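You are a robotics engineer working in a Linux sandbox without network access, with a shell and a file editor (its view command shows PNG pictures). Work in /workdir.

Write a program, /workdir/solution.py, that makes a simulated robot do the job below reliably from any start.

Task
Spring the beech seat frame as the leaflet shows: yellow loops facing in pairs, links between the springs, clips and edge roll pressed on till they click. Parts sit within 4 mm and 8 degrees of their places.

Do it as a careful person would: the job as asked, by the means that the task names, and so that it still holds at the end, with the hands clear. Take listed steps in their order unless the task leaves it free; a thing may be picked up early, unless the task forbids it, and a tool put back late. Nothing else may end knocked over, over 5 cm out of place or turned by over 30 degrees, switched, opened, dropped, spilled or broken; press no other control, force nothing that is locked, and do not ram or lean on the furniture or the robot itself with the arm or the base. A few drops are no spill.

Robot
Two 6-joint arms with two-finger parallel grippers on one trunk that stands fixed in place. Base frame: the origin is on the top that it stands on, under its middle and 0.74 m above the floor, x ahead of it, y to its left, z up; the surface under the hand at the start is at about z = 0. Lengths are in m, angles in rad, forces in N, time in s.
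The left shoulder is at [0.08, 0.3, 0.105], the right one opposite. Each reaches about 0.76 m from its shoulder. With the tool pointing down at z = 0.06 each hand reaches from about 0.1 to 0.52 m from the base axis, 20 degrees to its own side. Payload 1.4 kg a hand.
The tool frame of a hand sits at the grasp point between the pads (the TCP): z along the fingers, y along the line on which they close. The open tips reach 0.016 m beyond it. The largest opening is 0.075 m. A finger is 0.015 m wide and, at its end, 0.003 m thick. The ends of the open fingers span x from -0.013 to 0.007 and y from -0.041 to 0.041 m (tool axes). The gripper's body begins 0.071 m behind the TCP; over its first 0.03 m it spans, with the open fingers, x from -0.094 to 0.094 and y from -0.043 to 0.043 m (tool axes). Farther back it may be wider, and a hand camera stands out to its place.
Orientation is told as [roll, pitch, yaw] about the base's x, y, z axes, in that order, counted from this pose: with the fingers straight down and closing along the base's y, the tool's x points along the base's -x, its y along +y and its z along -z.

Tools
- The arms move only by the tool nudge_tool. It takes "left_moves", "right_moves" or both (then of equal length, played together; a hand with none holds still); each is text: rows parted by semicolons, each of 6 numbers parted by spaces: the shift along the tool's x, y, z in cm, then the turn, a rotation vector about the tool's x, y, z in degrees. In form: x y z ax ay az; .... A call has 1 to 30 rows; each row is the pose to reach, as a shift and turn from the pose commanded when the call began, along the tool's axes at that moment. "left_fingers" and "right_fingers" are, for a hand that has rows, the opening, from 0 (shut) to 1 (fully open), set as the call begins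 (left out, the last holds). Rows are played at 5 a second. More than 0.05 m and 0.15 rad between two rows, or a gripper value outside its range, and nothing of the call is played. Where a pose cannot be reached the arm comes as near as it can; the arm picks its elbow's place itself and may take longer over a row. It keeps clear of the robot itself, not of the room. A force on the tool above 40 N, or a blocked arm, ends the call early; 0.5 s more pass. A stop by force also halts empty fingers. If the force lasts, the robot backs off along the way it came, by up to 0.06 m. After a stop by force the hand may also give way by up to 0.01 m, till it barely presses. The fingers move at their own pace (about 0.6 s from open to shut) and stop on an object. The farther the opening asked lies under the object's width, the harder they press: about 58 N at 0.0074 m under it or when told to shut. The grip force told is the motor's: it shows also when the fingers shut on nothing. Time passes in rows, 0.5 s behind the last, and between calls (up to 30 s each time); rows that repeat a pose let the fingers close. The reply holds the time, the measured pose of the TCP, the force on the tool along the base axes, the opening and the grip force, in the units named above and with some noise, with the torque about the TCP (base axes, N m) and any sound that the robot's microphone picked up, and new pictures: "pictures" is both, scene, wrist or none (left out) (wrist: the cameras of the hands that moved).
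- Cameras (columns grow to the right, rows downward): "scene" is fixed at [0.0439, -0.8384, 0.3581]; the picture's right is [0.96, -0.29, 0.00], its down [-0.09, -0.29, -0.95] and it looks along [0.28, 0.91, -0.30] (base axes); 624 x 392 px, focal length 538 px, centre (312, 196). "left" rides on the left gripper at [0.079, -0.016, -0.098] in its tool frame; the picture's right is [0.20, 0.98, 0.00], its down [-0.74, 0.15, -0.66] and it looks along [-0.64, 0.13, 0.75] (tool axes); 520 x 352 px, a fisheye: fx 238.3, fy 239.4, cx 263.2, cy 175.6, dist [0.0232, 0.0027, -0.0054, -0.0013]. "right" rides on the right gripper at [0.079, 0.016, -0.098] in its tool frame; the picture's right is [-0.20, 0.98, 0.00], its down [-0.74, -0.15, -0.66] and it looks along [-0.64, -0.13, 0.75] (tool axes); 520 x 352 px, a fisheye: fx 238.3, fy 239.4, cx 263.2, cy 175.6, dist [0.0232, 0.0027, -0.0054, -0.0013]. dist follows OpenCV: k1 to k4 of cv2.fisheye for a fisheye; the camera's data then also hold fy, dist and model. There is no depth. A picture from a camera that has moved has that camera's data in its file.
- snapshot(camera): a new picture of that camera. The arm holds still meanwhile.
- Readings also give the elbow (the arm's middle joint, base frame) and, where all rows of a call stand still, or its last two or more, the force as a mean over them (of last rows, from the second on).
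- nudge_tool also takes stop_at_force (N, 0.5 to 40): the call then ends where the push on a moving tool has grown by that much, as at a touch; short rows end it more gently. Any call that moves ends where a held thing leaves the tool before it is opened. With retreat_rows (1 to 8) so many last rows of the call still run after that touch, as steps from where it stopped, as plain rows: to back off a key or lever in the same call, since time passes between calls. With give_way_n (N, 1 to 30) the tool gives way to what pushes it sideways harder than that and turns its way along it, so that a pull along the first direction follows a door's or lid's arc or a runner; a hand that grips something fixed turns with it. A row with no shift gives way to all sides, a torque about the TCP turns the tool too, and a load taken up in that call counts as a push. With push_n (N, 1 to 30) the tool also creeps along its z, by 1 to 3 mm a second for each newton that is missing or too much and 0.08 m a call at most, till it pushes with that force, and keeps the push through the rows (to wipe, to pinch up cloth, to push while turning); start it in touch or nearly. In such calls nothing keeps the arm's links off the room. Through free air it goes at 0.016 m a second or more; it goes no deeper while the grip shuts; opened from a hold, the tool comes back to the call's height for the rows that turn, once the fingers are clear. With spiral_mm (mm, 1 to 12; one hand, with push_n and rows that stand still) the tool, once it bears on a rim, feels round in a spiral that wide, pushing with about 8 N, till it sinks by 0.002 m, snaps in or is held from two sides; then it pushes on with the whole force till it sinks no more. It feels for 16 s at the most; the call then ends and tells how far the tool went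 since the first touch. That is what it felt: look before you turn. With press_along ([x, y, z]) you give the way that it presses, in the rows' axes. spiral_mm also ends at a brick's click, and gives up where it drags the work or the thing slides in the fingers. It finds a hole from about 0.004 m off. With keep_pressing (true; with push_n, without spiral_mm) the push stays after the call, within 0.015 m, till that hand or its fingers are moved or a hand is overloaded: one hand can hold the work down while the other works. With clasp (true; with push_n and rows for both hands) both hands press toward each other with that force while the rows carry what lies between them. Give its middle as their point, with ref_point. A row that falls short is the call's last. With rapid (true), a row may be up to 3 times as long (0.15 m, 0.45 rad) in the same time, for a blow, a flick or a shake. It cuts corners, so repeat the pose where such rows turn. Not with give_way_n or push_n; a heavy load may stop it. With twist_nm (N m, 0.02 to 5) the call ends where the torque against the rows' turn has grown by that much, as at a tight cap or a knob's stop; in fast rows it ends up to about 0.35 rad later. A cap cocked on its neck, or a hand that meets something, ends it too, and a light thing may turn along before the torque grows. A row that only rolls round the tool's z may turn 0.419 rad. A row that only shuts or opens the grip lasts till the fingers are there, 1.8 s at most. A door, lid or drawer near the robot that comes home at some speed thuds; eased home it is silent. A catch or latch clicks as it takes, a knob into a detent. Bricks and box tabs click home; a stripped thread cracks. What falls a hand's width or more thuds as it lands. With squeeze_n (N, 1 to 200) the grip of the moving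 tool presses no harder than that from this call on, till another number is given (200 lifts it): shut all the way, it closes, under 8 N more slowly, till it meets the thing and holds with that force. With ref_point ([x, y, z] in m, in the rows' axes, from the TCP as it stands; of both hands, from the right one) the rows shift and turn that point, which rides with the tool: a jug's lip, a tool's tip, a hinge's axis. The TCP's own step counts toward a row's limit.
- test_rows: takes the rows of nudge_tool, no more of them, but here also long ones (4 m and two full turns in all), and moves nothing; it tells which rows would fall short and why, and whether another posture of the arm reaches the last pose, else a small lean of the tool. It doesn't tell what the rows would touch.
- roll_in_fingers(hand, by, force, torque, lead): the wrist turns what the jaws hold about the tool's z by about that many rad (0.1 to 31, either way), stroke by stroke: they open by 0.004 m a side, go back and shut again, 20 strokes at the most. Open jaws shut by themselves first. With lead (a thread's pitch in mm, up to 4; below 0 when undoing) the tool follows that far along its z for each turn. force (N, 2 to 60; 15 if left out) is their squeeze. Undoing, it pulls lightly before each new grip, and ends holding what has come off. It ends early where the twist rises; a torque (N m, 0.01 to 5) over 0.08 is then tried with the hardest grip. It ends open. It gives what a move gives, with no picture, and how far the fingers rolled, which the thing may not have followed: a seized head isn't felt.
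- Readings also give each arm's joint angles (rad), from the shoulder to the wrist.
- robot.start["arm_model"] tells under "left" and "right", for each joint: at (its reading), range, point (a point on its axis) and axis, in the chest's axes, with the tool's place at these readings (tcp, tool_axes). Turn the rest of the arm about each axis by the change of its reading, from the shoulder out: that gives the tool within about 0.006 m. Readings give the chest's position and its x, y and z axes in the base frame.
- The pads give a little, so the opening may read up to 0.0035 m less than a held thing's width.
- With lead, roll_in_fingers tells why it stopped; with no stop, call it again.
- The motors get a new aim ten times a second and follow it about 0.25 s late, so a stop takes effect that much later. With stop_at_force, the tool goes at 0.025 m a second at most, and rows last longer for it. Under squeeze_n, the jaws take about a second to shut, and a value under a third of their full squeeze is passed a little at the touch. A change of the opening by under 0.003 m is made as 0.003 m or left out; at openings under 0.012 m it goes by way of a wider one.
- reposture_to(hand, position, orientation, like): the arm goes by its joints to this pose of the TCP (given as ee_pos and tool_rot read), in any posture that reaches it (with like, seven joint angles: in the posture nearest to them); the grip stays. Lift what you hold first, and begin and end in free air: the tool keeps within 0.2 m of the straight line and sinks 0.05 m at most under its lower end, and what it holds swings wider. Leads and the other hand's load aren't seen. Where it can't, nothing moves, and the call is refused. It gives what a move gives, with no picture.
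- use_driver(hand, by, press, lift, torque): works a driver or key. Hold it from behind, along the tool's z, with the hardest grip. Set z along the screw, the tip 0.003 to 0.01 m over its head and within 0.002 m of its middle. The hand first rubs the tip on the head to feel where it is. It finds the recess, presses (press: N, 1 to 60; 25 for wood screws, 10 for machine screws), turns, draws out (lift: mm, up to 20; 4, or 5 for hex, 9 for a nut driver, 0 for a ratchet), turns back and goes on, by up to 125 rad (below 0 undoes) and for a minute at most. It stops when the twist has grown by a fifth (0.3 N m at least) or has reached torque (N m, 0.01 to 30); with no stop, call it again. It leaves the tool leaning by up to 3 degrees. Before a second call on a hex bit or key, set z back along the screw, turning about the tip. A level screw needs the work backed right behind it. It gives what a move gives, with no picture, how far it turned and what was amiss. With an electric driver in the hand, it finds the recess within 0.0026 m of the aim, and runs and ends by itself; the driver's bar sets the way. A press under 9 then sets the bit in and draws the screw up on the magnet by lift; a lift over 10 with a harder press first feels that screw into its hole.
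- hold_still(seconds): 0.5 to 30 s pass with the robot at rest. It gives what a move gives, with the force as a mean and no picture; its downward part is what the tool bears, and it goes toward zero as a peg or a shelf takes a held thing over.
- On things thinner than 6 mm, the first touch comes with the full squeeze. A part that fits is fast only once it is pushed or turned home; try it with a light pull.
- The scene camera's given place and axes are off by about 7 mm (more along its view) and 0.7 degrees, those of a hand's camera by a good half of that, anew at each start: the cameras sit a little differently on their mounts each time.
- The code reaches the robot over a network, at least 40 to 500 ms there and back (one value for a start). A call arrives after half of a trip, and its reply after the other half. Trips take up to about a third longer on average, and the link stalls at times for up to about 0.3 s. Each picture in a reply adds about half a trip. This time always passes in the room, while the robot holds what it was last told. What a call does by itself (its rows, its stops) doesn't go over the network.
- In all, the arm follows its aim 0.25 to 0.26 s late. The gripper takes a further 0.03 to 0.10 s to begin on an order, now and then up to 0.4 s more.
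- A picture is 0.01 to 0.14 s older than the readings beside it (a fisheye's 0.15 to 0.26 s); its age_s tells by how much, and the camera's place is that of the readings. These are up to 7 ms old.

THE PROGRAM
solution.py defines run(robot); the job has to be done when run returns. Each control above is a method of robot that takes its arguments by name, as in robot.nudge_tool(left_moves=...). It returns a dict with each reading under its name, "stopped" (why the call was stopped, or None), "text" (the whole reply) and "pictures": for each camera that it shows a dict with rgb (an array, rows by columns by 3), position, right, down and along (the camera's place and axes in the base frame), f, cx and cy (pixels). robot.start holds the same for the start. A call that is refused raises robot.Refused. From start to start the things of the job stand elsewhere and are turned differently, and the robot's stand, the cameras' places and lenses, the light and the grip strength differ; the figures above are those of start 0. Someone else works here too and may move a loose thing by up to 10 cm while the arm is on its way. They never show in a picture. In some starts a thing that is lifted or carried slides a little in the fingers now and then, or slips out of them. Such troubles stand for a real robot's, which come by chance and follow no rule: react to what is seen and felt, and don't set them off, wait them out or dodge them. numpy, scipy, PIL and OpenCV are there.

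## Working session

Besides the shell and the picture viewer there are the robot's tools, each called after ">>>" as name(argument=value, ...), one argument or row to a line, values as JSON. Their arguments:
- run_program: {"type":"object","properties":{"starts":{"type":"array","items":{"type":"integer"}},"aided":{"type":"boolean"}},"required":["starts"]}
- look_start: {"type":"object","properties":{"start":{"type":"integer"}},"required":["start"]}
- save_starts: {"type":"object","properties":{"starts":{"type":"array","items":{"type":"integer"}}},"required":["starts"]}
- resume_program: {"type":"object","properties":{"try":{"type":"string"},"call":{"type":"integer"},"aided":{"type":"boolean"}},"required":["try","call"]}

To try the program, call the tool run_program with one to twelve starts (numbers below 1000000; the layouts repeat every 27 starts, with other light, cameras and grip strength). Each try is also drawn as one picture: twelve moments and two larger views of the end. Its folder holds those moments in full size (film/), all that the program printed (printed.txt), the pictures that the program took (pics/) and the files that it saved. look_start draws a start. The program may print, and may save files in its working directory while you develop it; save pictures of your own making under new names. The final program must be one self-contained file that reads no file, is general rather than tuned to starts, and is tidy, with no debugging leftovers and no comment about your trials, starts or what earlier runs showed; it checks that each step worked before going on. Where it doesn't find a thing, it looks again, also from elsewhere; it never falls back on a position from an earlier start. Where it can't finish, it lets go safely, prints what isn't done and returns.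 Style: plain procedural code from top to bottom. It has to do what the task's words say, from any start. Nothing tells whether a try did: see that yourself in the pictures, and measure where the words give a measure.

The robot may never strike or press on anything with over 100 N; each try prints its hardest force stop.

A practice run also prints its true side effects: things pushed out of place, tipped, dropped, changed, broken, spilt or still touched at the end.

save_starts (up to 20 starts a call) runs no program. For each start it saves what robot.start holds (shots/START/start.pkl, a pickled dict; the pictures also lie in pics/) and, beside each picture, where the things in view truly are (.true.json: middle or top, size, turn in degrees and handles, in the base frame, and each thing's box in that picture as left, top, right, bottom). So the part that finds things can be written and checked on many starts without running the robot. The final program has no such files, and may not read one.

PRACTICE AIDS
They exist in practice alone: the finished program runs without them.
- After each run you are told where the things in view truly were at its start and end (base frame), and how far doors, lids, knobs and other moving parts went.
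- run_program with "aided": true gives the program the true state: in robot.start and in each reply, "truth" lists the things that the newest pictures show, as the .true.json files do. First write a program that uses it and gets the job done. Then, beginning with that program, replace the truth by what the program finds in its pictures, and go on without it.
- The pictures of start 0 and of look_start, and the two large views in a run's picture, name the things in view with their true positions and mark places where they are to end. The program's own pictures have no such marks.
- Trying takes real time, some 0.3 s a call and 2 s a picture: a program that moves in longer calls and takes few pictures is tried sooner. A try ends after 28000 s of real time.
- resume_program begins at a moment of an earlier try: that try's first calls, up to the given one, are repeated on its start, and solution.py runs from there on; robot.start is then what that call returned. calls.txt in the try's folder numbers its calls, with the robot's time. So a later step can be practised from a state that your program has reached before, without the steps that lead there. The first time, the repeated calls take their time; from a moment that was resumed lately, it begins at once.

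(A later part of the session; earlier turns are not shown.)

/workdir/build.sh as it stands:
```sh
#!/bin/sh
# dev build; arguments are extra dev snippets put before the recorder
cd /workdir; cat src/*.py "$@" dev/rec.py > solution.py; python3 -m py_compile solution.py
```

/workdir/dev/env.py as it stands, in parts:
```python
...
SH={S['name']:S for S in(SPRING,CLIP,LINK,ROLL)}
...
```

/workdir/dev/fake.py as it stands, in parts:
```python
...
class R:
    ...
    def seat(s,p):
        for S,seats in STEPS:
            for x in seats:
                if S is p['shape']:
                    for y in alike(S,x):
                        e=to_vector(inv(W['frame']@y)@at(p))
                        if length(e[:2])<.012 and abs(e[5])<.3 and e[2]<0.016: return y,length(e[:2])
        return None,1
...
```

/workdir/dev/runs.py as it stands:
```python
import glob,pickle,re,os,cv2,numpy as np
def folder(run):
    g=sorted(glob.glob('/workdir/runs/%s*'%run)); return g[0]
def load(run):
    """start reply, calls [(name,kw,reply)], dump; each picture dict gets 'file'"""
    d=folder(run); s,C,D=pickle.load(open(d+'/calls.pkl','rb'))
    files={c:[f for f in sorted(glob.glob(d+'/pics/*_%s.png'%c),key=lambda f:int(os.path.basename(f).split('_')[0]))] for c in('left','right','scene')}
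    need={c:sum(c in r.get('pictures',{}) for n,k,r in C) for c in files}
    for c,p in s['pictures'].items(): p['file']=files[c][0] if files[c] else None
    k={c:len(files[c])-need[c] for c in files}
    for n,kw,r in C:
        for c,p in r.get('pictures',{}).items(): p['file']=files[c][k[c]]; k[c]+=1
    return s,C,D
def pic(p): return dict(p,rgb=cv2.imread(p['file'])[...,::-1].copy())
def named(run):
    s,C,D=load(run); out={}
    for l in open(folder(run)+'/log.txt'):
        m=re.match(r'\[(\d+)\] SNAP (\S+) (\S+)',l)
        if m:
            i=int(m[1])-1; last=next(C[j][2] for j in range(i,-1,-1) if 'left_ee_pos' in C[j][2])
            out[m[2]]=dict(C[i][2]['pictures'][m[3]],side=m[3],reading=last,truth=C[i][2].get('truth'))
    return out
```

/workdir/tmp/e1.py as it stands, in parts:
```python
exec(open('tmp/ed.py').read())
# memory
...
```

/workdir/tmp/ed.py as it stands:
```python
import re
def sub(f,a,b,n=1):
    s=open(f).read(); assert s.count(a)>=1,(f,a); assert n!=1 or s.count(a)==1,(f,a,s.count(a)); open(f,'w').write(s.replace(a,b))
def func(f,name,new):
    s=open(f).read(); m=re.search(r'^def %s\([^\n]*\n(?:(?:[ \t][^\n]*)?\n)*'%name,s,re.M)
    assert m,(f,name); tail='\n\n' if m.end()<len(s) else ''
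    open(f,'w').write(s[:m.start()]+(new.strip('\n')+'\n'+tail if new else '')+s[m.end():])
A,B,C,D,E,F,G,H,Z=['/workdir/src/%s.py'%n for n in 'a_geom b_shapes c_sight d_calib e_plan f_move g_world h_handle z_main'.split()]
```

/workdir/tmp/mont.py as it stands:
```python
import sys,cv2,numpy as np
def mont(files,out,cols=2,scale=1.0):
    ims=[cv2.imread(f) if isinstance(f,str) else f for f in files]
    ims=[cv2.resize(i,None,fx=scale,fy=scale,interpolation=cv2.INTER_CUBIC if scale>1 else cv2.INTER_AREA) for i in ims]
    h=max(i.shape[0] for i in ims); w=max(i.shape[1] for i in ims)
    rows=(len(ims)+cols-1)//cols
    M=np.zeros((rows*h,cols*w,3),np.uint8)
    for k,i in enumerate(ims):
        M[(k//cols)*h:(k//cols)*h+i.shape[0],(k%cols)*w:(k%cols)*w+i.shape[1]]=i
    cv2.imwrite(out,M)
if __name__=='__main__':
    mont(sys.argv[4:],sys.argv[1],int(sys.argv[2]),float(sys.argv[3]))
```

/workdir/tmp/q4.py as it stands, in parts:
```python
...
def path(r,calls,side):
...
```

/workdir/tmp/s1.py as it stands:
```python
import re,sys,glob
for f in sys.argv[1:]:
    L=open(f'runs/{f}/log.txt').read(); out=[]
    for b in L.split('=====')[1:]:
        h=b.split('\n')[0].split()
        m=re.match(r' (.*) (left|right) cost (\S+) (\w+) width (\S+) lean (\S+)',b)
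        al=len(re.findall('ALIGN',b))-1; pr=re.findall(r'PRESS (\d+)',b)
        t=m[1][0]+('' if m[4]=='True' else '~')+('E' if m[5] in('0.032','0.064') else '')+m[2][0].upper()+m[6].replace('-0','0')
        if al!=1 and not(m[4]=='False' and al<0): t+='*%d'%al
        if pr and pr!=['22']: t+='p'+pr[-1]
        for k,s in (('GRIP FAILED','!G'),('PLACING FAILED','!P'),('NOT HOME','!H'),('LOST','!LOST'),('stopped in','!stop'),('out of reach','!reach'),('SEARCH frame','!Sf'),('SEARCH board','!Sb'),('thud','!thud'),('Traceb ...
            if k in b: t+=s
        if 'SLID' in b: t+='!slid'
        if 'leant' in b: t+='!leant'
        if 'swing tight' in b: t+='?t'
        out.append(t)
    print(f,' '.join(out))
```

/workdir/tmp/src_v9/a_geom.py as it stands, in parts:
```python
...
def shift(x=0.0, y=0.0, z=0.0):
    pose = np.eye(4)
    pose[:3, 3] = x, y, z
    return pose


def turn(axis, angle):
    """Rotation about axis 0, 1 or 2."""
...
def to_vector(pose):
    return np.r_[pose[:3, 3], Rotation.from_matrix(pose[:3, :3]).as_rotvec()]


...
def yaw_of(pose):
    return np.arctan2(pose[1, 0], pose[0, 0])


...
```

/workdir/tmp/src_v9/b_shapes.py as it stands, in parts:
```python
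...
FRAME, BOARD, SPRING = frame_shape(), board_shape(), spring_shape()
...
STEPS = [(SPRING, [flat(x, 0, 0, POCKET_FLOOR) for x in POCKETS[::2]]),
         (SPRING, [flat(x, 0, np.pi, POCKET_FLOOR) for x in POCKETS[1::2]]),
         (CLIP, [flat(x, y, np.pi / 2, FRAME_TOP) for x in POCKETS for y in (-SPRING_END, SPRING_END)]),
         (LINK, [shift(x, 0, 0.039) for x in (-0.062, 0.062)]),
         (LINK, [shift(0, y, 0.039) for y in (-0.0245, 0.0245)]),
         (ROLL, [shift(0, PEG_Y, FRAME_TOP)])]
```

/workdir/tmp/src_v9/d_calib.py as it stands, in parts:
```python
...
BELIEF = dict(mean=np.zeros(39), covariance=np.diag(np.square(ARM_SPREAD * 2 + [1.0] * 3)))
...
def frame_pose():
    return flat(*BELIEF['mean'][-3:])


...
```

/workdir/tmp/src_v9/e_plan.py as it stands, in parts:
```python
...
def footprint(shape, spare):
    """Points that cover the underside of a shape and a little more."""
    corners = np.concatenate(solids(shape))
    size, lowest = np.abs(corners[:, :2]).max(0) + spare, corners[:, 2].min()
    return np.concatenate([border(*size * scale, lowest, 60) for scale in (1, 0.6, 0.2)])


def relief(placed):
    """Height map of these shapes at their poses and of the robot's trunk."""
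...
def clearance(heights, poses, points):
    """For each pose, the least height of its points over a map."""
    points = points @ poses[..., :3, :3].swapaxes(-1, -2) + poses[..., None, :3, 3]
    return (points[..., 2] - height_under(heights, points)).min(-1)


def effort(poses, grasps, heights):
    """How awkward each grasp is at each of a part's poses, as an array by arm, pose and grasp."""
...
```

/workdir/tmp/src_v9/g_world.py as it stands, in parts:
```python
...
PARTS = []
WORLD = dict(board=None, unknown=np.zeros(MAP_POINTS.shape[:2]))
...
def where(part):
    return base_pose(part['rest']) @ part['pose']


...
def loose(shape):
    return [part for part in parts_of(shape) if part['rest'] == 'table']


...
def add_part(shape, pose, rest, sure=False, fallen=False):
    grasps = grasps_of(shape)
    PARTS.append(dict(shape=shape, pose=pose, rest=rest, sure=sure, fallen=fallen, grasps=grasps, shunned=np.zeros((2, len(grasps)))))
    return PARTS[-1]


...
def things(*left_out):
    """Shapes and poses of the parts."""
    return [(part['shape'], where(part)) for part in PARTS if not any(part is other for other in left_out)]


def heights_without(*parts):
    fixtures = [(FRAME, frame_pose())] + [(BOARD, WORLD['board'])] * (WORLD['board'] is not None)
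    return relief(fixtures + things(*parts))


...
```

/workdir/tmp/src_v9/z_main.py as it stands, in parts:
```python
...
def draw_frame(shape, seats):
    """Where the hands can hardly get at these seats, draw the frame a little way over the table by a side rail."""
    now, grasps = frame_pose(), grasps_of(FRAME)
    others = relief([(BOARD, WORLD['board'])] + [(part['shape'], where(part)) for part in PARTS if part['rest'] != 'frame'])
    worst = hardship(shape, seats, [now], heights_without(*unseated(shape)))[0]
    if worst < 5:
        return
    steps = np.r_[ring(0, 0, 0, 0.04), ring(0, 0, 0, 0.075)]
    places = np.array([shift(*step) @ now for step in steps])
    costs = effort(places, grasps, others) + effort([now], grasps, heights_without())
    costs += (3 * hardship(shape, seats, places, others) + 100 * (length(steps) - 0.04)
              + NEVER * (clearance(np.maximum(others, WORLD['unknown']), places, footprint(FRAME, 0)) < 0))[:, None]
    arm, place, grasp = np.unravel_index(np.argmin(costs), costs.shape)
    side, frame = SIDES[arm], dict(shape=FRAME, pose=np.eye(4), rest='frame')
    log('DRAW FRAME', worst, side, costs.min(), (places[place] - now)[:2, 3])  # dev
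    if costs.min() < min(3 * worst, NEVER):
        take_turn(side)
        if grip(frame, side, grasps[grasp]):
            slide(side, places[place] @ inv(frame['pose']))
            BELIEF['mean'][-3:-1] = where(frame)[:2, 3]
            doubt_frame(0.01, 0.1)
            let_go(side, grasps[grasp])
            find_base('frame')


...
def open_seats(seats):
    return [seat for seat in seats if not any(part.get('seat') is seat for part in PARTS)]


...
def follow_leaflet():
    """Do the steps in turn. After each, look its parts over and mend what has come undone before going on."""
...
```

```bash
cd /workdir && cat > dev/worlds.py <<'E'
# collect the worlds that real runs have seen
import sys,glob,pickle,os,re,numpy as np
out=[]
for d in sorted(glob.glob('/workdir/runs/0*')):
    n=int(os.path.basename(d)[:3])
    if n<27 or n in (30,31,32,34,35,36) or not os.path.exists(d+'/calls.pkl'): continue
    try: s,C,D=pickle.load(open(d+'/calls.pkl','rb'))
    except Exception as e: print(d,e); continue
    S=[x[1] for x in D['views'] if len(x[1][2])==17]
    if not S: print('none',d); continue
    P=[dict(shape=p['shape'],pose=p['pose'],rest=p['rest']) for p in S[0][2]]
    for i,p in enumerate(P):
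        if p['rest']=='table':
            q=next((st[2][i] for st in S if st[2][i].get('sure') and st[2][i]['rest']=='table' and st[2][i]['shape']==p['shape']),None)
            if q: p['pose']=q['pose']
    out.append(dict(run=os.path.basename(d),start=int(d.split('start')[1]),errors=D['end'][0]['mean'][:36],frame=S[0][0]['mean'][-3:],board=S[0][3],unknown=D['unknown'].astype(np.float16),parts=P))
pickle.dump(out,open('/workdir/dev/worlds.pkl','wb')); print(len(out),sorted({w['start']%27 for w in out}))
E
python3 dev/worlds.py
cat > dev/plan_mc.py <<'E'
# planner-only Monte Carlo: python3 dev/plan_mc.py FIRST LAST [v]
import sys,time
exec(open('/workdir/dev/env.py').read())
WS=pickle.load(open('/workdir/dev/worlds.pkl','rb'))
BY={}
for w in WS: BY.setdefault(w['start']%27,[]).append(w)
TR=[]; TOOL=[np.eye(4)]; V=len(sys.argv)>3
def log(*a):
    if a[0] in('DRAW FRAME','STUCK'): TR.append(a[0][:5]+('%.0f'%a[3] if len(a)>1 else ''))
    if V: print(*a)
def advance(part,seat,way):
    rest,pose=way['place']; TR.append('%s%s%s'%(part['shape']['name'][0],'' if way['direct'] else '~','%.0f'%way['cost'] if way['cost']>5 else ''))
    if V: print(part['shape']['name'],way['side'],way['cost'],way['direct'],to_vector(where(part))[[0,1,5]],seat[:2,3])
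    part.update(rest=rest,pose=pose,bound=seat,sure=True)
    if way['direct']: part['seat']=seat
def nothing(*a,**k): return None
review=make_sure=search=take_turn=find_base=renew_clips=let_go=nothing
def grip(part,side,grasp,skew=0): part.update(rest=side,pose=np.eye(4)); return True
def tool_now(side): return TOOL[0]
def slide(side,goal,**k): TOOL[0]=goal
_g=grasps_of; _c={}
def grasps_of(s):
    if s['name'] not in _c: _c[s['name']]=_g(s)
    return _c[s['name']]
def build(n):
    rng=np.random.default_rng(n); lays=sorted(BY); w=BY[lays[n%len(lays)]]; w=w[rng.integers(len(w))]; e=WS[rng.integers(len(WS))]
    BELIEF['mean']=np.r_[e['errors'],w['frame']]; WORLD.update(board=w['board'],unknown=w['unknown'].astype(float)); PARTS[:]=[]
    for p in w['parts']: add_part(SH[p['shape']],p['pose'],p['rest'],True)
    what='-'
    if rng.random()<0.7:
        kind=['frame','board','spring','link','edge roll'][rng.integers(5)]
        part=None if kind in('frame','board') else loose(SH[kind])[rng.integers(SH[kind]['count'])]
        shape={'frame':FRAME,'board':BOARD}.get(kind) or SH[kind]
        pose=frame_pose() if kind=='frame' else WORLD['board'] if kind=='board' else part['pose']
        H=np.maximum(WORLD['unknown'],relief([(FRAME,frame_pose())]*(kind!='frame')+[(BOARD,WORLD['board'])]*(kind!='board')+[(p['shape'],p['pose']) for p in PARTS if p['rest']=='table' and p is not part]))
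        for _ in range(30):
            a=rng.uniform(0,6.3); r=rng.uniform(0.03,0.1); new=shift(r*np.cos(a),r*np.sin(a))@pose@turn(2,rng.uniform(-.3,.3))
            if clearance(H,new,footprint(shape,0.01)*(1,1,0))>=0 and 0.1<new[0,3]<0.63:
                if kind=='frame': BELIEF['mean'][-3:]=*new[:2,3],yaw_of(new)
                elif kind=='board': WORLD['board']=new
                else: part['pose']=new
                what='%s(%.0f,%.0f)'%(kind.split()[-1],r*np.cos(a)*1e3,r*np.sin(a)*1e3); break
    return w,what
if __name__=='__main__':
  for n in (range(int(sys.argv[1]),int(sys.argv[2])) if ',' not in sys.argv[1] else [int(x) for x in sys.argv[1].split(',') if x]):
    t=time.time(); w,what=build(n); TR[:]=[]; follow_leaflet()
    ok=not any(open_seats(s) for _,s in STEPS)
    print(n,'L%d'%(w['start']%27),w['run'][:3]+'_'+str(w['start']),what,'ok' if ok else 'FAIL',' '.join(TR),'%.0fs'%(time.time()-t),flush=True)
E
OMP_NUM_THREADS=1 python3 dev/plan_mc.py 0 4
```

```text
/workdir/runs/033_start78 Ran out of input
59 [0, 1, 2, 3, 4, 5, 6, 7, 8, 9, 10, 11, 12, 13, 14, 15, 16, 17, 18, 19, 20, 21, 22, 23, 24, 25, 26]
0 L0 028_108 link(-11,-66) ok s s s s c c c c c c c c l l l l e~ e 17s
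1 L1 028_55 - ok s s s~ s s~ s c c c c c c c c l~ l l l~ l l e 22s
2 L2 029_83 spring(60,39) ok s s s~ s s c~ c c~ c c c c c c c l l l l e 24s
3 L3 027_84 frame(-32,-18) ok s s s10 s~ s c~7 c c5 c c c c c c l l l l e 23s
```

```bash
cd /workdir && python3 - <<'E'
exec(open('tmp/ed.py').read())
sub(Z,"effort([now], grasps, heights_without())","effort([now], grasps, relief([(BOARD, WORLD['board'])] + things()))")
E
mkdir -p tmp/mc; (OMP_NUM_THREADS=1 python3 dev/plan_mc.py 0 108 > tmp/mc/a.txt 2>&1 &) ; (OMP_NUM_THREADS=1 python3 dev/plan_mc.py 108 216 > tmp/mc/b.txt 2>&1 &); sleep 575; cat tmp/mc/*.txt | wc -l; grep -h "FAIL\|DRAW\|STUCK" tmp/mc/*.txt
```

```text
57
6 L6 028_60 roll(31,30) ok s s s s c~7 c c c c c c c c l l l~ l l~ l DRAW 2 e 24s
```

```bash
cd /workdir && free -m; ps aux | grep plan_mc | awk '{print $6}'; grep -h RSS runs/037_start*/log.txt | awk -F"'" '{if($2>m)m=$2; if($4>n)n=$4} END{print m,n}'; ./build.sh
```

```text
               total        used        free      shared  buff/cache   available
Mem:            3984         522        3227          13         481        3461
Swap:              0           0           0
128364
127960
2620
232600 171004
```

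>>> run_program(
  starts=[90,96,97,98,99,100,101,103,104,105,106,107],
)

```text
start 90: the program ran to its end; ended at 978 s after 384 calls; force stops 0; side effects: none; picture: runs/038_start90/film.png
truly, at the start (base frame, m): beech seat frame middle [0.39, -0.184, 0.022], turned 95.0 degrees; zigzag spring middle [0.141, 0.053, 0.01], turned 24.0 degrees; zigzag spring middle [0.269, 0.174, 0.01], turned 0.0 degrees; zigzag spring middle [0.337, 0.129, 0.01], turned 0.0 degrees; zigzag spring middle [0.449, 0.168, 0.01], turned 16.0 degrees; spring link middle [0.402, -0.487, 0.01], turned -118.0 degrees; spring link middle [0.4, -0.632, 0.01], turned -80.0 degrees; spring link middle [0.479, -0.486, 0.01], turned -85.0 degrees; spring link middle [0.553, -0.509, 0.01], turned -60.0 degrees; spring clip middle [0.258, -0.515, 0.019], turned -117.0 degrees; spring clip middle [0.237, -0.556, 0.019], turned -117.0 degrees; spring clip middle [0.216, -0.597, 0.019], turned -117.0 degrees; spring clip middle [0.329, -0.499, 0.019], turned -117.0 degrees; spring clip middle [0.308, -0.54, 0.019], turned -117.0 degrees; spring clip middle [0.287, -0.581, 0.019], turned -117.0 degrees; spring clip middle [0.266, -0.622, 0.019], turned -117.0 degrees
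truly, at the end (base frame, m): beech seat frame middle [0.385, -0.185, 0.022], turned 94.0 degrees; zigzag spring middle [0.378, -0.216, 0.038], turned -86.0 degrees; zigzag spring middle [0.381, -0.278, 0.038], turned 93.0 degrees; zigzag spring middle [0.372, -0.156, 0.038], turned 94.0 degrees; zigzag spring middle [0.369, -0.093, 0.038], turned -86.0 degrees; spring link middle [0.381, -0.248, 0.048], turned 94.0 degrees; spring link middle [0.37, -0.125, 0.048], turned 94.0 degrees; spring link middle [0.35, -0.188, 0.048], turned 94.0 degrees; spring link middle [0.399, -0.186, 0.048], turned 94.0 degrees; spring clip middle [0.263, -0.161, 0.031], turned -86.0 degrees; spring clip middle [0.259, -0.1, 0.031], turned -86.0 degrees; spring clip middle [0.479, -0.085, 0.031], turned -86.0 degrees; spring clip middle [0.271, -0.285, 0.031], turned -86.0 degrees; spring clip middle [0.487, -0.209, 0.031], turned -86.0 degrees; spring clip middle [0.483, -0.147, 0.031], turned -86.0 degrees; edge roll middle [0.52, -0.176, 0.045], turned 94.0 degrees

start 96: the program ran to its end; ended at 1104 s after 427 calls; force stops 0; side effects: none; picture: runs/038_start96/film.png
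truly, at the start (base frame, m): beech seat frame middle [0.304, 0.156, 0.022], turned 5.0 degrees; zigzag spring middle [0.163, 0.454, 0.01], turned 6.0 degrees; zigzag spring middle [0.288, 0.489, 0.01], turned -6.0 degrees; zigzag spring middle [0.394, 0.46, 0.01], turned -6.0 degrees; zigzag spring middle [0.515, 0.47, 0.01], turned -27.0 degrees; spring link middle [0.428, -0.199, 0.01], turned -34.0 degrees; spring link middle [0.414, -0.287, 0.01], turned -129.0 degrees; spring link middle [0.506, -0.079, 0.01], turned -91.0 degrees; spring link middle [0.498, -0.188, 0.01], turned -75.0 degrees; spring clip middle [0.275, -0.186, 0.019], turned -110.0 degrees; spring clip middle [0.26, -0.229, 0.019], turned -110.0 degrees; spring clip middle [0.244, -0.272, 0.019], turned -110.0 degrees; spring clip middle [0.228, -0.315, 0.019], turned -110.0 degrees; spring clip middle [0.328, -0.205, 0.019], turned -110.0 degrees; spring clip middle [0.312, -0.248, 0.019], turned -110.0 degrees; spring clip middle [0.297, -0.291, 0.019], turned -110.0 degrees
truly, at the end (base frame, m): beech seat frame middle [0.304, 0.156, 0.022], turned 5.0 degrees; zigzag spring middle [0.274, 0.163, 0.038], turned -176.0 degrees; zigzag spring middle [0.332, 0.169, 0.038], turned 5.0 degrees; zigzag spring middle [0.212, 0.156, 0.038], turned 5.0 degrees; zigzag spring middle [0.396, 0.175, 0.038], turned -175.0 degrees; spring link middle [0.304, 0.143, 0.048], turned 5.0 degrees; spring link middle [0.244, 0.161, 0.048], turned 6.0 degrees; spring link middle [0.3, 0.191, 0.048], turned -175.0 degrees; spring link middle [0.364, 0.171, 0.048], turned 6.0 degrees; spring clip middle [0.324, 0.279, 0.031], turned -175.0 degrees; spring clip middle [0.386, 0.284, 0.031], turned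 4.0 degrees; spring clip middle [0.405, 0.064, 0.031], turned -174.0 degrees; spring clip middle [0.201, 0.268, 0.031], turned -175.0 degrees; spring clip middle [0.262, 0.273, 0.031], turned -175.0 degrees; spring clip middle [0.282, 0.053, 0.031], turned 5.0 degrees; spring clip middle [0.344, 0.059, 0.031], turned 5.0 degrees

start 97: the program ran to its end; ended at 1118 s after 442 calls; force stops 0; side effects: none; picture: runs/038_start97/film.png
truly, at the start (base frame, m): beech seat frame middle [0.423, 0.12, 0.022], turned -93.0 degrees; zigzag spring middle [0.207, 0.461, 0.01], turned -28.0 degrees; zigzag spring middle [0.355, 0.5, 0.01], turned 0.0 degrees; zigzag spring middle [0.433, 0.479, 0.01], turned -1.0 degrees; zigzag spring middle [0.526, 0.447, 0.01], turned 1.0 degrees; spring link middle [0.527, -0.196, 0.01], turned -89.0 degrees; spring link middle [0.543, -0.284, 0.01], turned -109.0 degrees; spring link middle [0.431, -0.237, 0.01], turned -82.0 degrees; spring link middle [0.598, -0.202, 0.01], turned -109.0 degrees; spring clip middle [0.273, -0.22, 0.019], turned -80.0 degrees; spring clip middle [0.281, -0.265, 0.019], turned -80.0 degrees; spring clip middle [0.288, -0.311, 0.019], turned -80.0 degrees; spring clip middle [0.296, -0.356, 0.019], turned -80.0 degrees; spring clip middle [0.328, -0.21, 0.019], turned -80.0 degrees; spring clip middle [0.336, -0.256, 0.019], turned -80.0 degrees; spring clip middle [0.344, -0.301, 0.019], turned -80.0 degrees
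truly, at the end (base frame, m): beech seat frame middle [0.423, 0.12, 0.022], turned -93.0 degrees; zigzag spring middle [0.438, 0.211, 0.038], turned -93.0 degrees; zigzag spring middle [0.434, 0.15, 0.038], turned 87.0 degrees; zigzag spring middle [0.432, 0.09, 0.038], turned -92.0 degrees; zigzag spring middle [0.429, 0.029, 0.038], turned 87.0 degrees; spring link middle [0.436, 0.179, 0.048], turned 87.0 degrees; spring link middle [0.457, 0.12, 0.048], turned -93.0 degrees; spring link middle [0.43, 0.059, 0.048], turned -93.0 degrees; spring link middle [0.408, 0.122, 0.048], turned -93.0 degrees; spring clip middle [0.327, 0.218, 0.031], turned -93.0 degrees; spring clip middle [0.544, 0.146, 0.031], turned -92.0 degrees; spring clip middle [0.324, 0.156, 0.031], turned 87.0 degrees; spring clip middle [0.539, 0.022, 0.031], turned -92.0 degrees; spring clip middle [0.318, 0.032, 0.031], turned -93.0 degrees; spring clip middle [0.541, 0.084, 0.031], turned -92.0 degrees; spring clip middle [0.547, 0.208, 0.031], turned -92.0 degrees

start 98: the program ran to its end; ended at 1179 s after 396 calls; force stops 0; side effects: none; picture: runs/038_start98/film.png
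truly, at the start (base frame, m): beech seat frame middle [0.335, 0.223, 0.022], turned -170.0 degrees; zigzag spring middle [0.246, 0.531, 0.01], turned -15.0 degrees; zigzag spring middle [0.355, 0.576, 0.01], turned 1.0 degrees; zigzag spring middle [0.419, 0.565, 0.01], turned 0.0 degrees; zigzag spring middle [0.493, 0.561, 0.01], turned -1.0 degrees; spring link middle [0.392, -0.07, 0.01], turned 107.0 degrees; spring link middle [0.409, -0.203, 0.01], turned -99.0 degrees; spring link middle [0.549, -0.106, 0.01], turned -65.0 degrees; spring link middle [0.481, -0.198, 0.01], turned -90.0 degrees; spring clip middle [0.127, -0.068, 0.019], turned -65.0 degrees; spring clip middle [0.147, -0.11, 0.019], turned -65.0 degrees; spring clip middle [0.167, -0.151, 0.019], turned -65.0 degrees; spring clip middle [0.178, -0.044, 0.019], turned -65.0 degrees; spring clip middle [0.198, -0.086, 0.019], turned -65.0 degrees; spring clip middle [0.217, -0.127, 0.019], turned -65.0 degrees; spring clip middle [0.237, -0.169, 0.019], turned -65.0 degrees
truly, at the end (base frame, m): beech seat frame middle [0.335, 0.223, 0.022], turned -170.0 degrees; zigzag spring middle [0.307, 0.209, 0.038], turned -170.0 degrees; zigzag spring middle [0.245, 0.197, 0.038], turned 9.0 degrees; zigzag spring middle [0.427, 0.229, 0.038], turned -170.0 degrees; zigzag spring middle [0.367, 0.219, 0.038], turned 10.0 degrees; spring link middle [0.398, 0.225, 0.048], turned -170.0 degrees; spring link middle [0.276, 0.203, 0.048], turned -170.0 degrees; spring link middle [0.341, 0.189, 0.048], turned 10.0 degrees; spring link middle [0.332, 0.238, 0.048], turned 10.0 degrees; spring clip middle [0.226, 0.306, 0.031], turned -170.0 degrees; spring clip middle [0.409, 0.338, 0.031],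 turned 10.0 degrees; spring clip middle [0.447, 0.12, 0.031], turned 10.0 degrees; spring clip middle [0.386, 0.11, 0.031], turned 10.0 degrees; spring clip middle [0.348, 0.327, 0.031], turned 10.0 degrees; spring clip middle [0.287, 0.316, 0.031], turned 10.0 degrees; spring clip middle [0.325, 0.099, 0.031], turned 10.0 degrees

start 99: the program ran to its end; ended at 1074 s after 381 calls; force stops 0; side effects: none; picture: runs/038_start99/film.png
truly, at the start (base frame, m): beech seat frame middle [0.336, 0.138, 0.022], turned -91.0 degrees; zigzag spring middle [0.269, 0.482, 0.01], turned -4.0 degrees; zigzag spring middle [0.349, 0.482, 0.01], turned 0.0 degrees; zigzag spring middle [0.433, 0.451, 0.01], turned 0.0 degrees; zigzag spring middle [0.507, 0.444, 0.01], turned -5.0 degrees; spring link middle [0.409, -0.17, 0.01], turned -76.0 degrees; spring link middle [0.567, -0.238, 0.01], turned -82.0 degrees; spring link middle [0.535, -0.105, 0.01], turned 72.0 degrees; spring link middle [0.437, -0.337, 0.01], turned -80.0 degrees; spring clip middle [0.193, -0.172, 0.019], turned -66.0 degrees; spring clip middle [0.212, -0.214, 0.019], turned -66.0 degrees; spring clip middle [0.231, -0.256, 0.019], turned -66.0 degrees; spring clip middle [0.25, -0.298, 0.019], turned -66.0 degrees; spring clip middle [0.245, -0.149, 0.019], turned -66.0 degrees; spring clip middle [0.263, -0.191, 0.019], turned -66.0 degrees; spring clip middle [0.282, -0.233, 0.019], turned -66.0 degrees
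truly, at the end (base frame, m): beech seat frame middle [0.336, 0.138, 0.022], turned -91.0 degrees; zigzag spring middle [0.346, 0.229, 0.038], turned -91.0 degrees; zigzag spring middle [0.345, 0.107, 0.038], turned -92.0 degrees; zigzag spring middle [0.346, 0.167, 0.038], turned 89.0 degrees; zigzag spring middle [0.343, 0.045, 0.038], turned 89.0 degrees; spring link middle [0.343, 0.075, 0.048], turned 88.0 degrees; spring link middle [0.32, 0.138, 0.048], turned -90.0 degrees; spring link middle [0.371, 0.137, 0.048], turned 89.0 degrees; spring link middle [0.345, 0.198, 0.048], turned 89.0 degrees; spring clip middle [0.237, 0.232, 0.031], turned -91.0 degrees; spring clip middle [0.457, 0.167, 0.031], turned -91.0 degrees; spring clip middle [0.235, 0.108, 0.031], turned 89.0 degrees; spring clip middle [0.236, 0.17, 0.031], turned 89.0 degrees; spring clip middle [0.457, 0.229, 0.031], turned -91.0 degrees; spring clip middle [0.456, 0.105, 0.031], turned -91.0 degrees; spring clip middle [0.455, 0.043, 0.031], turned -90.0 degrees

start 100: the program ran to its end; ended at 1043 s after 415 calls; force stops 0; side effects: none; picture: runs/038_start100/film.png
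truly, at the start (base frame, m): beech seat frame middle [0.397, 0.236, 0.022], turned -92.0 degrees; zigzag spring middle [0.188, 0.496, 0.01], turned 3.0 degrees; zigzag spring middle [0.329, 0.547, 0.01], turned -175.0 degrees; zigzag spring middle [0.403, 0.575, 0.01], turned -1.0 degrees; zigzag spring middle [0.516, 0.563, 0.01], turned -1.0 degrees; spring link middle [0.377, -0.111, 0.01], turned -95.0 degrees; spring link middle [0.446, -0.175, 0.01], turned -92.0 degrees; spring link middle [0.553, -0.106, 0.01], turned -79.0 degrees; spring link middle [0.421, -0.257, 0.01], turned 150.0 degrees; spring clip middle [0.217, -0.101, 0.019], turned -83.0 degrees; spring clip middle [0.222, -0.147, 0.019], turned -83.0 degrees; spring clip middle [0.228, -0.192, 0.019], turned -83.0 degrees; spring clip middle [0.233, -0.238, 0.019], turned -83.0 degrees; spring clip middle [0.273, -0.094, 0.019], turned -83.0 degrees; spring clip middle [0.278, -0.14, 0.019], turned -83.0 degrees; spring clip middle [0.284, -0.186, 0.019], turned -83.0 degrees
truly, at the end (base frame, m): beech seat frame middle [0.397, 0.236, 0.022], turned -92.0 degrees; zigzag spring middle [0.411, 0.329, 0.038], turned -92.0 degrees; zigzag spring middle [0.406, 0.205, 0.038], turned -92.0 degrees; zigzag spring middle [0.405, 0.143, 0.038], turned 88.0 degrees; zigzag spring middle [0.408, 0.267, 0.038], turned 88.0 degrees; spring link middle [0.41, 0.297, 0.048], turned 88.0 degrees; spring link middle [0.405, 0.173, 0.048], turned -92.0 degrees; spring link middle [0.431, 0.235, 0.048], turned 88.0 degrees; spring link middle [0.382, 0.237, 0.048], turned 88.0 degrees; spring clip middle [0.521, 0.325, 0.031], turned -91.0 degrees; spring clip middle [0.516, 0.201, 0.031], turned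 -92.0 degrees; spring clip middle [0.3, 0.332, 0.031], turned 88.0 degrees; spring clip middle [0.514, 0.139, 0.031], turned -92.0 degrees; spring clip middle [0.519, 0.263, 0.031], turned -92.0 degrees; spring clip middle [0.298, 0.27, 0.031], turned 88.0 degrees; spring clip middle [0.296, 0.208, 0.031], turned -92.0 degrees

start 101: the program ran to its end; ended at 1207 s after 449 calls; force stops 0; side effects: none; picture: runs/038_start101/film.png
truly, at the start (base frame, m): beech seat frame middle [0.331, 0.212, 0.022], turned -173.0 degrees; zigzag spring middle [0.101, 0.529, 0.01], turned 7.0 degrees; zigzag spring middle [0.248, 0.561, 0.01], turned 27.0 degrees; zigzag spring middle [0.374, 0.6, 0.01], turned 1.0 degrees; zigzag spring middle [0.46, 0.585, 0.01], turned 8.0 degrees; spring link middle [0.353, -0.092, 0.01], turned -98.0 degrees; spring link middle [0.515, -0.133, 0.01], turned 72.0 degrees; spring link middle [0.424, -0.071, 0.01], turned 133.0 degrees; spring link middle [0.44, -0.232, 0.01], turned -112.0 degrees; spring clip middle [0.174, -0.115, 0.019], turned -72.0 degrees; spring clip middle [0.188, -0.159, 0.019], turned -72.0 degrees; spring clip middle [0.202, -0.203, 0.019], turned -72.0 degrees; spring clip middle [0.213, -0.054, 0.019], turned -72.0 degrees; spring clip middle [0.227, -0.098, 0.019], turned -72.0 degrees; spring clip middle [0.241, -0.142, 0.019], turned -72.0 degrees; spring clip middle [0.255, -0.186, 0.019], turned -72.0 degrees
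truly, at the end (base frame, m): beech seat frame middle [0.33, 0.212, 0.022], turned -173.0 degrees; zigzag spring middle [0.302, 0.199, 0.038], turned -173.0 degrees; zigzag spring middle [0.423, 0.213, 0.038], turned -173.0 degrees; zigzag spring middle [0.24, 0.192, 0.038], turned 7.0 degrees; zigzag spring middle [0.362, 0.206, 0.038], turned 7.0 degrees; spring link middle [0.393, 0.209, 0.048], turned 7.0 degrees; spring link middle [0.328, 0.226, 0.048], turned -173.0 degrees; spring link middle [0.27, 0.195, 0.057], turned -173.0 degrees; spring link middle [0.334, 0.177, 0.048], turned 7.0 degrees; spring clip middle [0.35, 0.315, 0.031], turned -174.0 degrees; spring clip middle [0.411, 0.322, 0.031], turned -173.0 degrees; spring clip middle [0.226, 0.301, 0.031], turned -173.0 degrees; spring clip middle [0.437, 0.103, 0.031], turned 7.0 degrees; spring clip middle [0.288, 0.308, 0.031], turned -173.0 degrees; spring clip middle [0.375, 0.096, 0.031], turned 6.0 degrees; spring clip middle [0.313, 0.089, 0.031], turned 6.0 degrees

start 103: the program ran to its end; ended at 1475 s after 492 calls; force stops 0; side effects: none; picture: runs/038_start103/film.png
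truly, at the start (base frame, m): beech seat frame middle [0.359, 0.123, 0.022], turned -96.0 degrees; zigzag spring middle [0.178, 0.459, 0.01], turned 12.0 degrees; zigzag spring middle [0.331, 0.478, 0.01], turned -14.0 degrees; zigzag spring middle [0.428, 0.507, 0.01], turned -3.0 degrees; zigzag spring middle [0.505, 0.491, 0.01], turned 4.0 degrees; spring link middle [0.407, -0.148, 0.01], turned -25.0 degrees; spring link middle [0.392, -0.285, 0.01], turned -91.0 degrees; spring link middle [0.556, -0.185, 0.01], turned -60.0 degrees; spring link middle [0.483, -0.295, 0.01], turned -110.0 degrees; spring clip middle [0.213, -0.16, 0.019], turned -79.0 degrees; spring clip middle [0.222, -0.205, 0.019], turned -79.0 degrees; spring clip middle [0.231, -0.25, 0.019], turned -79.0 degrees; spring clip middle [0.24, -0.295, 0.019], turned -79.0 degrees; spring clip middle [0.267, -0.149, 0.019], turned -79.0 degrees; spring clip middle [0.276, -0.194, 0.019], turned -79.0 degrees; spring clip middle [0.286, -0.239, 0.019], turned -79.0 degrees
truly, at the end (base frame, m): beech seat frame middle [0.359, 0.123, 0.022], turned -96.0 degrees; zigzag spring middle [0.379, 0.213, 0.038], turned -96.0 degrees; zigzag spring middle [0.36, 0.03, 0.038], turned 84.0 degrees; zigzag spring middle [0.365, 0.092, 0.038], turned -95.0 degrees; zigzag spring middle [0.371, 0.15, 0.038], turned 83.0 degrees; spring link middle [0.375, 0.182, 0.048], turned -97.0 degrees; spring link middle [0.343, 0.123, 0.048], turned 84.0 degrees; spring link middle [0.393, 0.12, 0.048], turned 84.0 degrees; spring link middle [0.364, 0.061, 0.048], turned -95.0 degrees; spring clip middle [0.269, 0.225, 0.031], turned -95.0 degrees; spring clip middle [0.482, 0.142, 0.031], turned -96.0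 degrees; spring clip middle [0.257, 0.102, 0.031], turned 84.0 degrees; spring clip middle [0.263, 0.164, 0.031], turned 84.0 degrees; spring clip middle [0.488, 0.203, 0.031], turned -96.0 degrees; spring clip middle [0.476, 0.08, 0.031], turned -96.0 degrees; spring clip middle [0.25, 0.04, 0.031], turned -96.0 degrees

start 104: the program ran to its end; ended at 7080 s after 2385 calls; force stops 0; side effects: none; picture: runs/038_start104/film.png
truly, at the start (base frame, m): beech seat frame middle [0.308, 0.186, 0.022], turned -80.0 degrees; zigzag spring middle [0.253, 0.502, 0.01], turned 7.0 degrees; zigzag spring middle [0.348, 0.507, 0.01], turned -1.0 degrees; zigzag spring middle [0.426, 0.536, 0.01], turned -1.0 degrees; zigzag spring middle [0.498, 0.55, 0.01], turned 0.0 degrees; spring link middle [0.351, -0.108, 0.01], turned -72.0 degrees; spring link middle [0.392, -0.24, 0.01], turned -55.0 degrees; spring link middle [0.594, -0.121, 0.01], turned -116.0 degrees; spring link middle [0.512, -0.169, 0.01], turned -75.0 degrees; spring clip middle [0.153, -0.125, 0.019], turned -60.0 degrees; spring clip middle [0.176, -0.165, 0.019], turned -60.0 degrees; spring clip middle [0.199, -0.204, 0.019], turned -60.0 degrees; spring clip middle [0.222, -0.244, 0.019], turned -60.0 degrees; spring clip middle [0.201, -0.097, 0.019], turned -60.0 degrees; spring clip middle [0.224, -0.137, 0.019], turned -60.0 degrees; spring clip middle [0.248, -0.176, 0.019], turned -60.0 degrees
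truly, at the end (base frame, m): beech seat frame middle [0.309, 0.186, 0.022], turned -80.0 degrees; zigzag spring middle [0.324, 0.157, 0.038], turned -80.0 degrees; zigzag spring middle [0.302, 0.28, 0.038], turned -80.0 degrees; zigzag spring middle [0.313, 0.218, 0.038], turned 100.0 degrees; zigzag spring middle [0.336, 0.096, 0.038], turned 100.0 degrees; spring link middle [0.351, -0.108, 0.01], turned -72.0 degrees; spring link middle [0.392, -0.24, 0.01], turned -55.0 degrees; spring link middle [0.594, -0.121, 0.01], turned -116.0 degrees; spring link middle [0.512, -0.169, 0.01], turned -75.0 degrees; spring clip middle [0.152, -0.124, 0.019], turned -60.0 degrees; spring clip middle [0.194, 0.26, 0.031], turned -80.0 degrees; spring clip middle [0.216, 0.138, 0.031], turned 102.0 degrees; spring clip middle [0.205, 0.199, 0.031], turned 101.0 degrees; spring clip middle [0.2, -0.096, 0.019], turned -60.0 degrees; spring clip middle [0.223, -0.135, 0.019], turned -60.0 degrees; spring clip middle [0.227, 0.077, 0.033], turned -80.0 degrees
Not done: the clip at x = -0.093, y = 0.110 on the frame.
Not done: the clip at x = -0.031, y = 0.110 on the frame.
Not done: the clip at x = 0.031, y = -0.110 on the frame.
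Not done: the clip at x = 0.031, y = 0.110 on the frame.
Not done: the clip at x = 0.093, y = -0.110 on the frame.
Not done: the clip at x = 0.093, y = 0.110 on the frame.
Not done: the link at x = -0.062, y = 0.000 on the frame.
Not done: the link at x = 0.062, y = 0.000 on the frame.
Not done: the link at x = 0.000, y = -0.025 on the frame.
Not done: the link at x = 0.000, y = 0.025 on the frame.
Not done: the edge roll at x = 0.000, y = -0.146 on the frame.

start 105: the program ran to its end; ended at 1011 s after 397 calls; force stops 0; side effects: none; picture: runs/038_start105/film.png
truly, at the start (base frame, m): beech seat frame middle [0.348, 0.24, 0.022], turned -90.0 degrees; zigzag spring middle [0.178, 0.573, 0.01], turned 0.0 degrees; zigzag spring middle [0.265, 0.59, 0.01], turned -5.0 degrees; zigzag spring middle [0.396, 0.553, 0.01], turned -20.0 degrees; zigzag spring middle [0.508, 0.605, 0.01], turned -1.0 degrees; spring link middle [0.373, -0.067, 0.01], turned -102.0 degrees; spring link middle [0.423, -0.194, 0.01], turned -61.0 degrees; spring link middle [0.522, -0.032, 0.01], turned -94.0 degrees; spring link middle [0.542, -0.2, 0.01], turned -109.0 degrees; spring clip middle [0.194, -0.104, 0.019], turned -79.0 degrees; spring clip middle [0.203, -0.149, 0.019], turned -79.0 degrees; spring clip middle [0.212, -0.194, 0.019], turned -79.0 degrees; spring clip middle [0.22, -0.239, 0.019], turned -79.0 degrees; spring clip middle [0.249, -0.093, 0.019], turned -79.0 degrees; spring clip middle [0.258, -0.138, 0.019], turned -79.0 degrees; spring clip middle [0.267, -0.183, 0.019], turned -79.0 degrees
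truly, at the end (base frame, m): beech seat frame middle [0.394, 0.214, 0.022], turned -89.0 degrees; zigzag spring middle [0.402, 0.307, 0.038], turned -89.0 degrees; zigzag spring middle [0.404, 0.183, 0.038], turned -89.0 degrees; zigzag spring middle [0.405, 0.123, 0.038], turned 91.0 degrees; zigzag spring middle [0.403, 0.244, 0.038], turned 91.0 degrees; spring link middle [0.403, 0.275, 0.048], turned -89.0 degrees; spring link middle [0.379, 0.214, 0.048], turned -89.0 degrees; spring link middle [0.429, 0.214, 0.048], turned -89.0 degrees; spring link middle [0.404, 0.152, 0.048], turned -89.0 degrees; spring clip middle [0.515, 0.184, 0.031], turned -89.0 degrees; spring clip middle [0.513, 0.308, 0.031], turned -89.0 degrees; spring clip middle [0.293, 0.305, 0.031], turned 91.0 degrees; spring clip middle [0.294, 0.181, 0.031], turned 91.0 degrees; spring clip middle [0.514, 0.246, 0.031], turned -89.0 degrees; spring clip middle [0.294, 0.243, 0.031], turned 91.0 degrees; spring clip middle [0.516, 0.122, 0.031], turned -89.0 degrees

start 106: the program ran to its end; ended at 1180 s after 445 calls; force stops 0; side effects: none; picture: runs/038_start106/film.png
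truly, at the start (base frame, m): beech seat frame middle [0.416, 0.112, 0.022], turned -85.0 degrees; zigzag spring middle [0.262, 0.439, 0.01], turned 5.0 degrees; zigzag spring middle [0.353, 0.42, 0.01], turned 1.0 degrees; zigzag spring middle [0.431, 0.439, 0.01], turned -2.0 degrees; zigzag spring middle [0.549, 0.439, 0.01], turned 4.0 degrees; spring link middle [0.433, -0.222, 0.01], turned -80.0 degrees; spring link middle [0.413, -0.342, 0.01], turned -113.0 degrees; spring link middle [0.591, -0.218, 0.01], turned -93.0 degrees; spring link middle [0.526, -0.254, 0.01], turned 75.0 degrees; spring clip middle [0.262, -0.241, 0.019], turned -83.0 degrees; spring clip middle [0.268, -0.286, 0.019], turned -83.0 degrees; spring clip middle [0.273, -0.332, 0.019], turned -83.0 degrees; spring clip middle [0.278, -0.378, 0.019], turned -83.0 degrees; spring clip middle [0.318, -0.234, 0.019], turned -83.0 degrees; spring clip middle [0.323, -0.28, 0.019], turned -83.0 degrees; spring clip middle [0.329, -0.326, 0.019], turned -83.0 degrees
truly, at the end (base frame, m): beech seat frame middle [0.416, 0.112, 0.022], turned -85.0 degrees; zigzag spring middle [0.418, 0.206, 0.038], turned -85.0 degrees; zigzag spring middle [0.428, 0.084, 0.038], turned -85.0 degrees; zigzag spring middle [0.422, 0.143, 0.038], turned 94.0 degrees; zigzag spring middle [0.433, 0.021, 0.038], turned 95.0 degrees; spring link middle [0.42, 0.174, 0.048], turned -86.0 degrees; spring link middle [0.431, 0.053, 0.048], turned -85.0 degrees; spring link middle [0.451, 0.116, 0.048], turned 95.0 degrees; spring link middle [0.4, 0.111, 0.048], turned 94.0 degrees; spring clip middle [0.538, 0.091, 0.031], turned -85.0 degrees; spring clip middle [0.324, 0.011, 0.031], turned -85.0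 degrees; spring clip middle [0.319, 0.073, 0.031], turned -85.0 degrees; spring clip middle [0.533, 0.153, 0.031], turned -85.0 degrees; spring clip middle [0.528, 0.215, 0.031], turned -85.0 degrees; spring clip middle [0.308, 0.197, 0.031], turned 94.0 degrees; spring clip middle [0.314, 0.135, 0.031], turned -86.0 degrees

start 107: the program ran to its end; ended at 1045 s after 406 calls; force stops 0; side effects: none; picture: runs/038_start107/film.png
truly, at the start (base frame, m): beech seat frame middle [0.309, 0.076, 0.022], turned -84.0 degrees; zigzag spring middle [0.199, 0.403, 0.01], turned -5.0 degrees; zigzag spring middle [0.284, 0.4, 0.01], turned 4.0 degrees; zigzag spring middle [0.356, 0.434, 0.01], turned 2.0 degrees; zigzag spring middle [0.439, 0.406, 0.01], turned 7.0 degrees; spring link middle [0.343, -0.262, 0.01], turned -84.0 degrees; spring link middle [0.367, -0.363, 0.01], turned -59.0 degrees; spring link middle [0.437, -0.249, 0.01], turned -78.0 degrees; spring link middle [0.497, -0.303, 0.01], turned -85.0 degrees; spring clip middle [0.165, -0.273, 0.019], turned -69.0 degrees; spring clip middle [0.182, -0.316, 0.019], turned -69.0 degrees; spring clip middle [0.198, -0.359, 0.019], turned -69.0 degrees; spring clip middle [0.215, -0.402, 0.019], turned -69.0 degrees; spring clip middle [0.217, -0.253, 0.019], turned -69.0 degrees; spring clip middle [0.252, -0.286, 0.019], turned -50.0 degrees; spring clip middle [0.251, -0.338, 0.019], turned -69.0 degrees
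truly, at the end (base frame, m): beech seat frame middle [0.309, 0.076, 0.022], turned -84.0 degrees; zigzag spring middle [0.317, 0.107, 0.038], turned 95.0 degrees; zigzag spring middle [0.329, -0.014, 0.038], turned 96.0 degrees; zigzag spring middle [0.309, 0.169, 0.038], turned -84.0 degrees; zigzag spring middle [0.323, 0.046, 0.038], turned -84.0 degrees; spring link middle [0.313, 0.138, 0.048], turned -84.0 degrees; spring link middle [0.295, 0.074, 0.048], turned 95.0 degrees; spring link middle [0.326, 0.015, 0.048], turned -84.0 degrees; spring link middle [0.344, 0.079, 0.048], turned 95.0 degrees; spring clip middle [0.425, 0.119, 0.031], turned 95.0 degrees; spring clip middle [0.206, 0.096, 0.031], turned 96.0 degrees; spring clip middle [0.2, 0.158, 0.031], turned 96.0 degrees; spring clip middle [0.212, 0.035, 0.031], turned -84.0 degrees; spring clip middle [0.419, 0.18, 0.031], turned -84.0 degrees; spring clip middle [0.438, -0.005, 0.031], turned -84.0 degrees; edge roll middle [0.174, 0.062, 0.045], turned 96.0 degrees
```

```bash
cd /workdir; python3 tmp/s1.py $(ls runs | grep ^038) | cut -c1-900; cat tmp/mc/*.txt | wc -l; grep -h "FAIL\|DRAW\|STUCK" tmp/mc/*.txt
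```

```text
038_start100 sL0 sL0 sL20 sL5*2?t cEL30?t cEL25!H cL0*3 cEL20 cL15*2 cL-5 cR-10*2?t cL15?t cL15?t lR40 lL25?t l~R0?t lL0?t l~ER20?t lL-5?t eL10p29?t
038_start101 s~L0 sL0 sL0 sL10 sL5?t cEL20?t cL-15 cR15?t cR10 cL-5?t cL0 cL0 cL0?t lL15*-1!G?t lL25*-1!G?t lR-25*-1!G?t lL25?t lL10 lL0 l~R15?t lL5?t l~R0?t lL5?t eL0p29
038_start103 sL5 sL0 sL-20 sL10*2 cEL25 cEL25*2 cEL15*2 cER20!reach cR25!reach cEL15 cR-10*2!reach cR5 lL30 lR15*3!H lL10 lR30*4!P lR30 lR25*2 eR15*-1!G eR15p29!reach
038_start104 sL0*-1!P sL0 sL0 s~L15 sL0 sL0?t cL-30*6!P?t cEL-25*-1!G!reach?t cEL20*-1!G?t cER20 cEL15*-1!G?t cL15*-1!G?t cL-10*-1!G!reach?t cEL15*-1!G?t cL-30*7!P cL-30*9!P cEL15*-1!G?t cL-30*9!P?t cEL15*-1!G?t cL-30*9!P?t cER35*-1!G cL-30*9!P?t cL-30*8!P cEL10*-1!G cL-30*10!P?t cER35*2 cR15*8!P cL0*-1!G!reach?t cL-5*-1!G!reach?t cL-5*-1!G
038_start105 sL0 sL0 sL25 sL0*2?t cEL25?t cR-20*2?t cL15?t cEL20*2 cR20?t cL-5?t cL15 cL15?t lR40!H lL10?t lL15 lL-30*-1!G lL-30*-1!G l~R30!G?t lEL35?t lL40 eL0
038_start106 sL10 sL5 s~L15 sL15 sL0 c~R10 cL30*5 c~R10 cL15 cEL35 cEL35 cER35 cR30 cR20 cR10 l~R0 lL10 lR30!H lL15 l~ER25 lL15 lR35*2 eR15
038_start107 sL10 sL5 s~L0 sL15 s~L0 sL5 c~R-30*3 cL15?t cR-35*2 cEL35?t cR25 cR-15*3 cR15 cR0 cR0 lR25 lR10 lR20 lR15 eR5p29
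038_start90 sR25*2?t sR-15 sR-15 sL15 cR15 cR15 cR15 cR15 cR0 cR0 cR0 cR0 lR15 lR0*-1!G lR-10 lR30 lR15 e~R0 eR-25
038_start96 sL0 sL0 s~L15 sL0 sL-10 c~ER0 cL-5 cL35 cEL35 cL30 cER20 cR15 cR5 cR5 l~R0 lL0 lR-10!H lL0 lR-25!H lL0 lR25 eR5
038_start97 sL10 sL0 s~L15 sL15 sL-5*2 c~R5 cL15 c~R5 cL25 c~R5 cL20 cR35*2!stop cEL30*2 cR-15 cR15*-1!G cR-5 cR5 l~R-5 lL-5 lR25*2 lR40 lR30*-1!G lR35 eR15p29
038_start98 s~L10 sL10 sL0 sL20 sL5?t cEL20?t cEL15 cR20?t cL-5?t cL0 cR10?t cL0?t cL0?t l~R0 lL5?t lL20 l~R0?t lL10?t lER40?t eL10p29
038_start99 sL0 sL0 s~L10 sL5 sL5 cEL25 cEL25 cR25 cER20 cEL15!H cL10 cEL15 cR-10 cR5 lR40 lR20 lER35 lR30*2 eL5p29
216
6 L6 028_60 roll(31,30) ok s s s s c~7 c c c c c c c c l l l~ l l~ l DRAW 2 e 24s
33 L6 037_87 roll(-47,-5) ok s s s s c~8 c c c c c c c c l l l~ l l~ l DRAW 2 e 44s
55 L1 028_82 - FAIL s s s~ s s~ s c c c c c c c c l~ l l l~ l l STUCK STUCK STUCK 29s
60 L6 028_60 roll(90,-4) ok s s s s c7 c c c c c c c l l l~ l l~ l DRAW 2 e~ e 25s
82 L1 028_82 - FAIL s s s~ s s~ s c c c c c c c c l~ l l l~ l l STUCK STUCK STUCK 29s
87 L6 037_87 - ok s s s s c7 c c c c c c c l l l~ l l~ l DRAW 2 e~ e 20s
90 L9 037_90 board(-27,-86) ok s s s s c c c c c c c c l l l l DRAW 3 e 18s
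141 L6 028_60 - ok s s s s c~7 c c c c c c c c l l l~ l l~ l DRAW 2 e 90s
144 L9 028_63 roll(-69,-7) ok s s s s c c c c c c c c l l l l DRAW 2 e 24s
168 L6 028_60 spring(54,36) ok s s s s c~8 c c c c c c c c l l l~ l l~ l DRAW 3 e 28s
190 L1 027_28 board(-40,-59) FAIL s s s6 s c c c c c c c c l~ l l STUCK STUCK STUCK 24s
195 L6 028_60 board(44,-60) ok s s s s c~11 c c c c c c c c l l l~ l l~ l DRAW 3 e 25s
```

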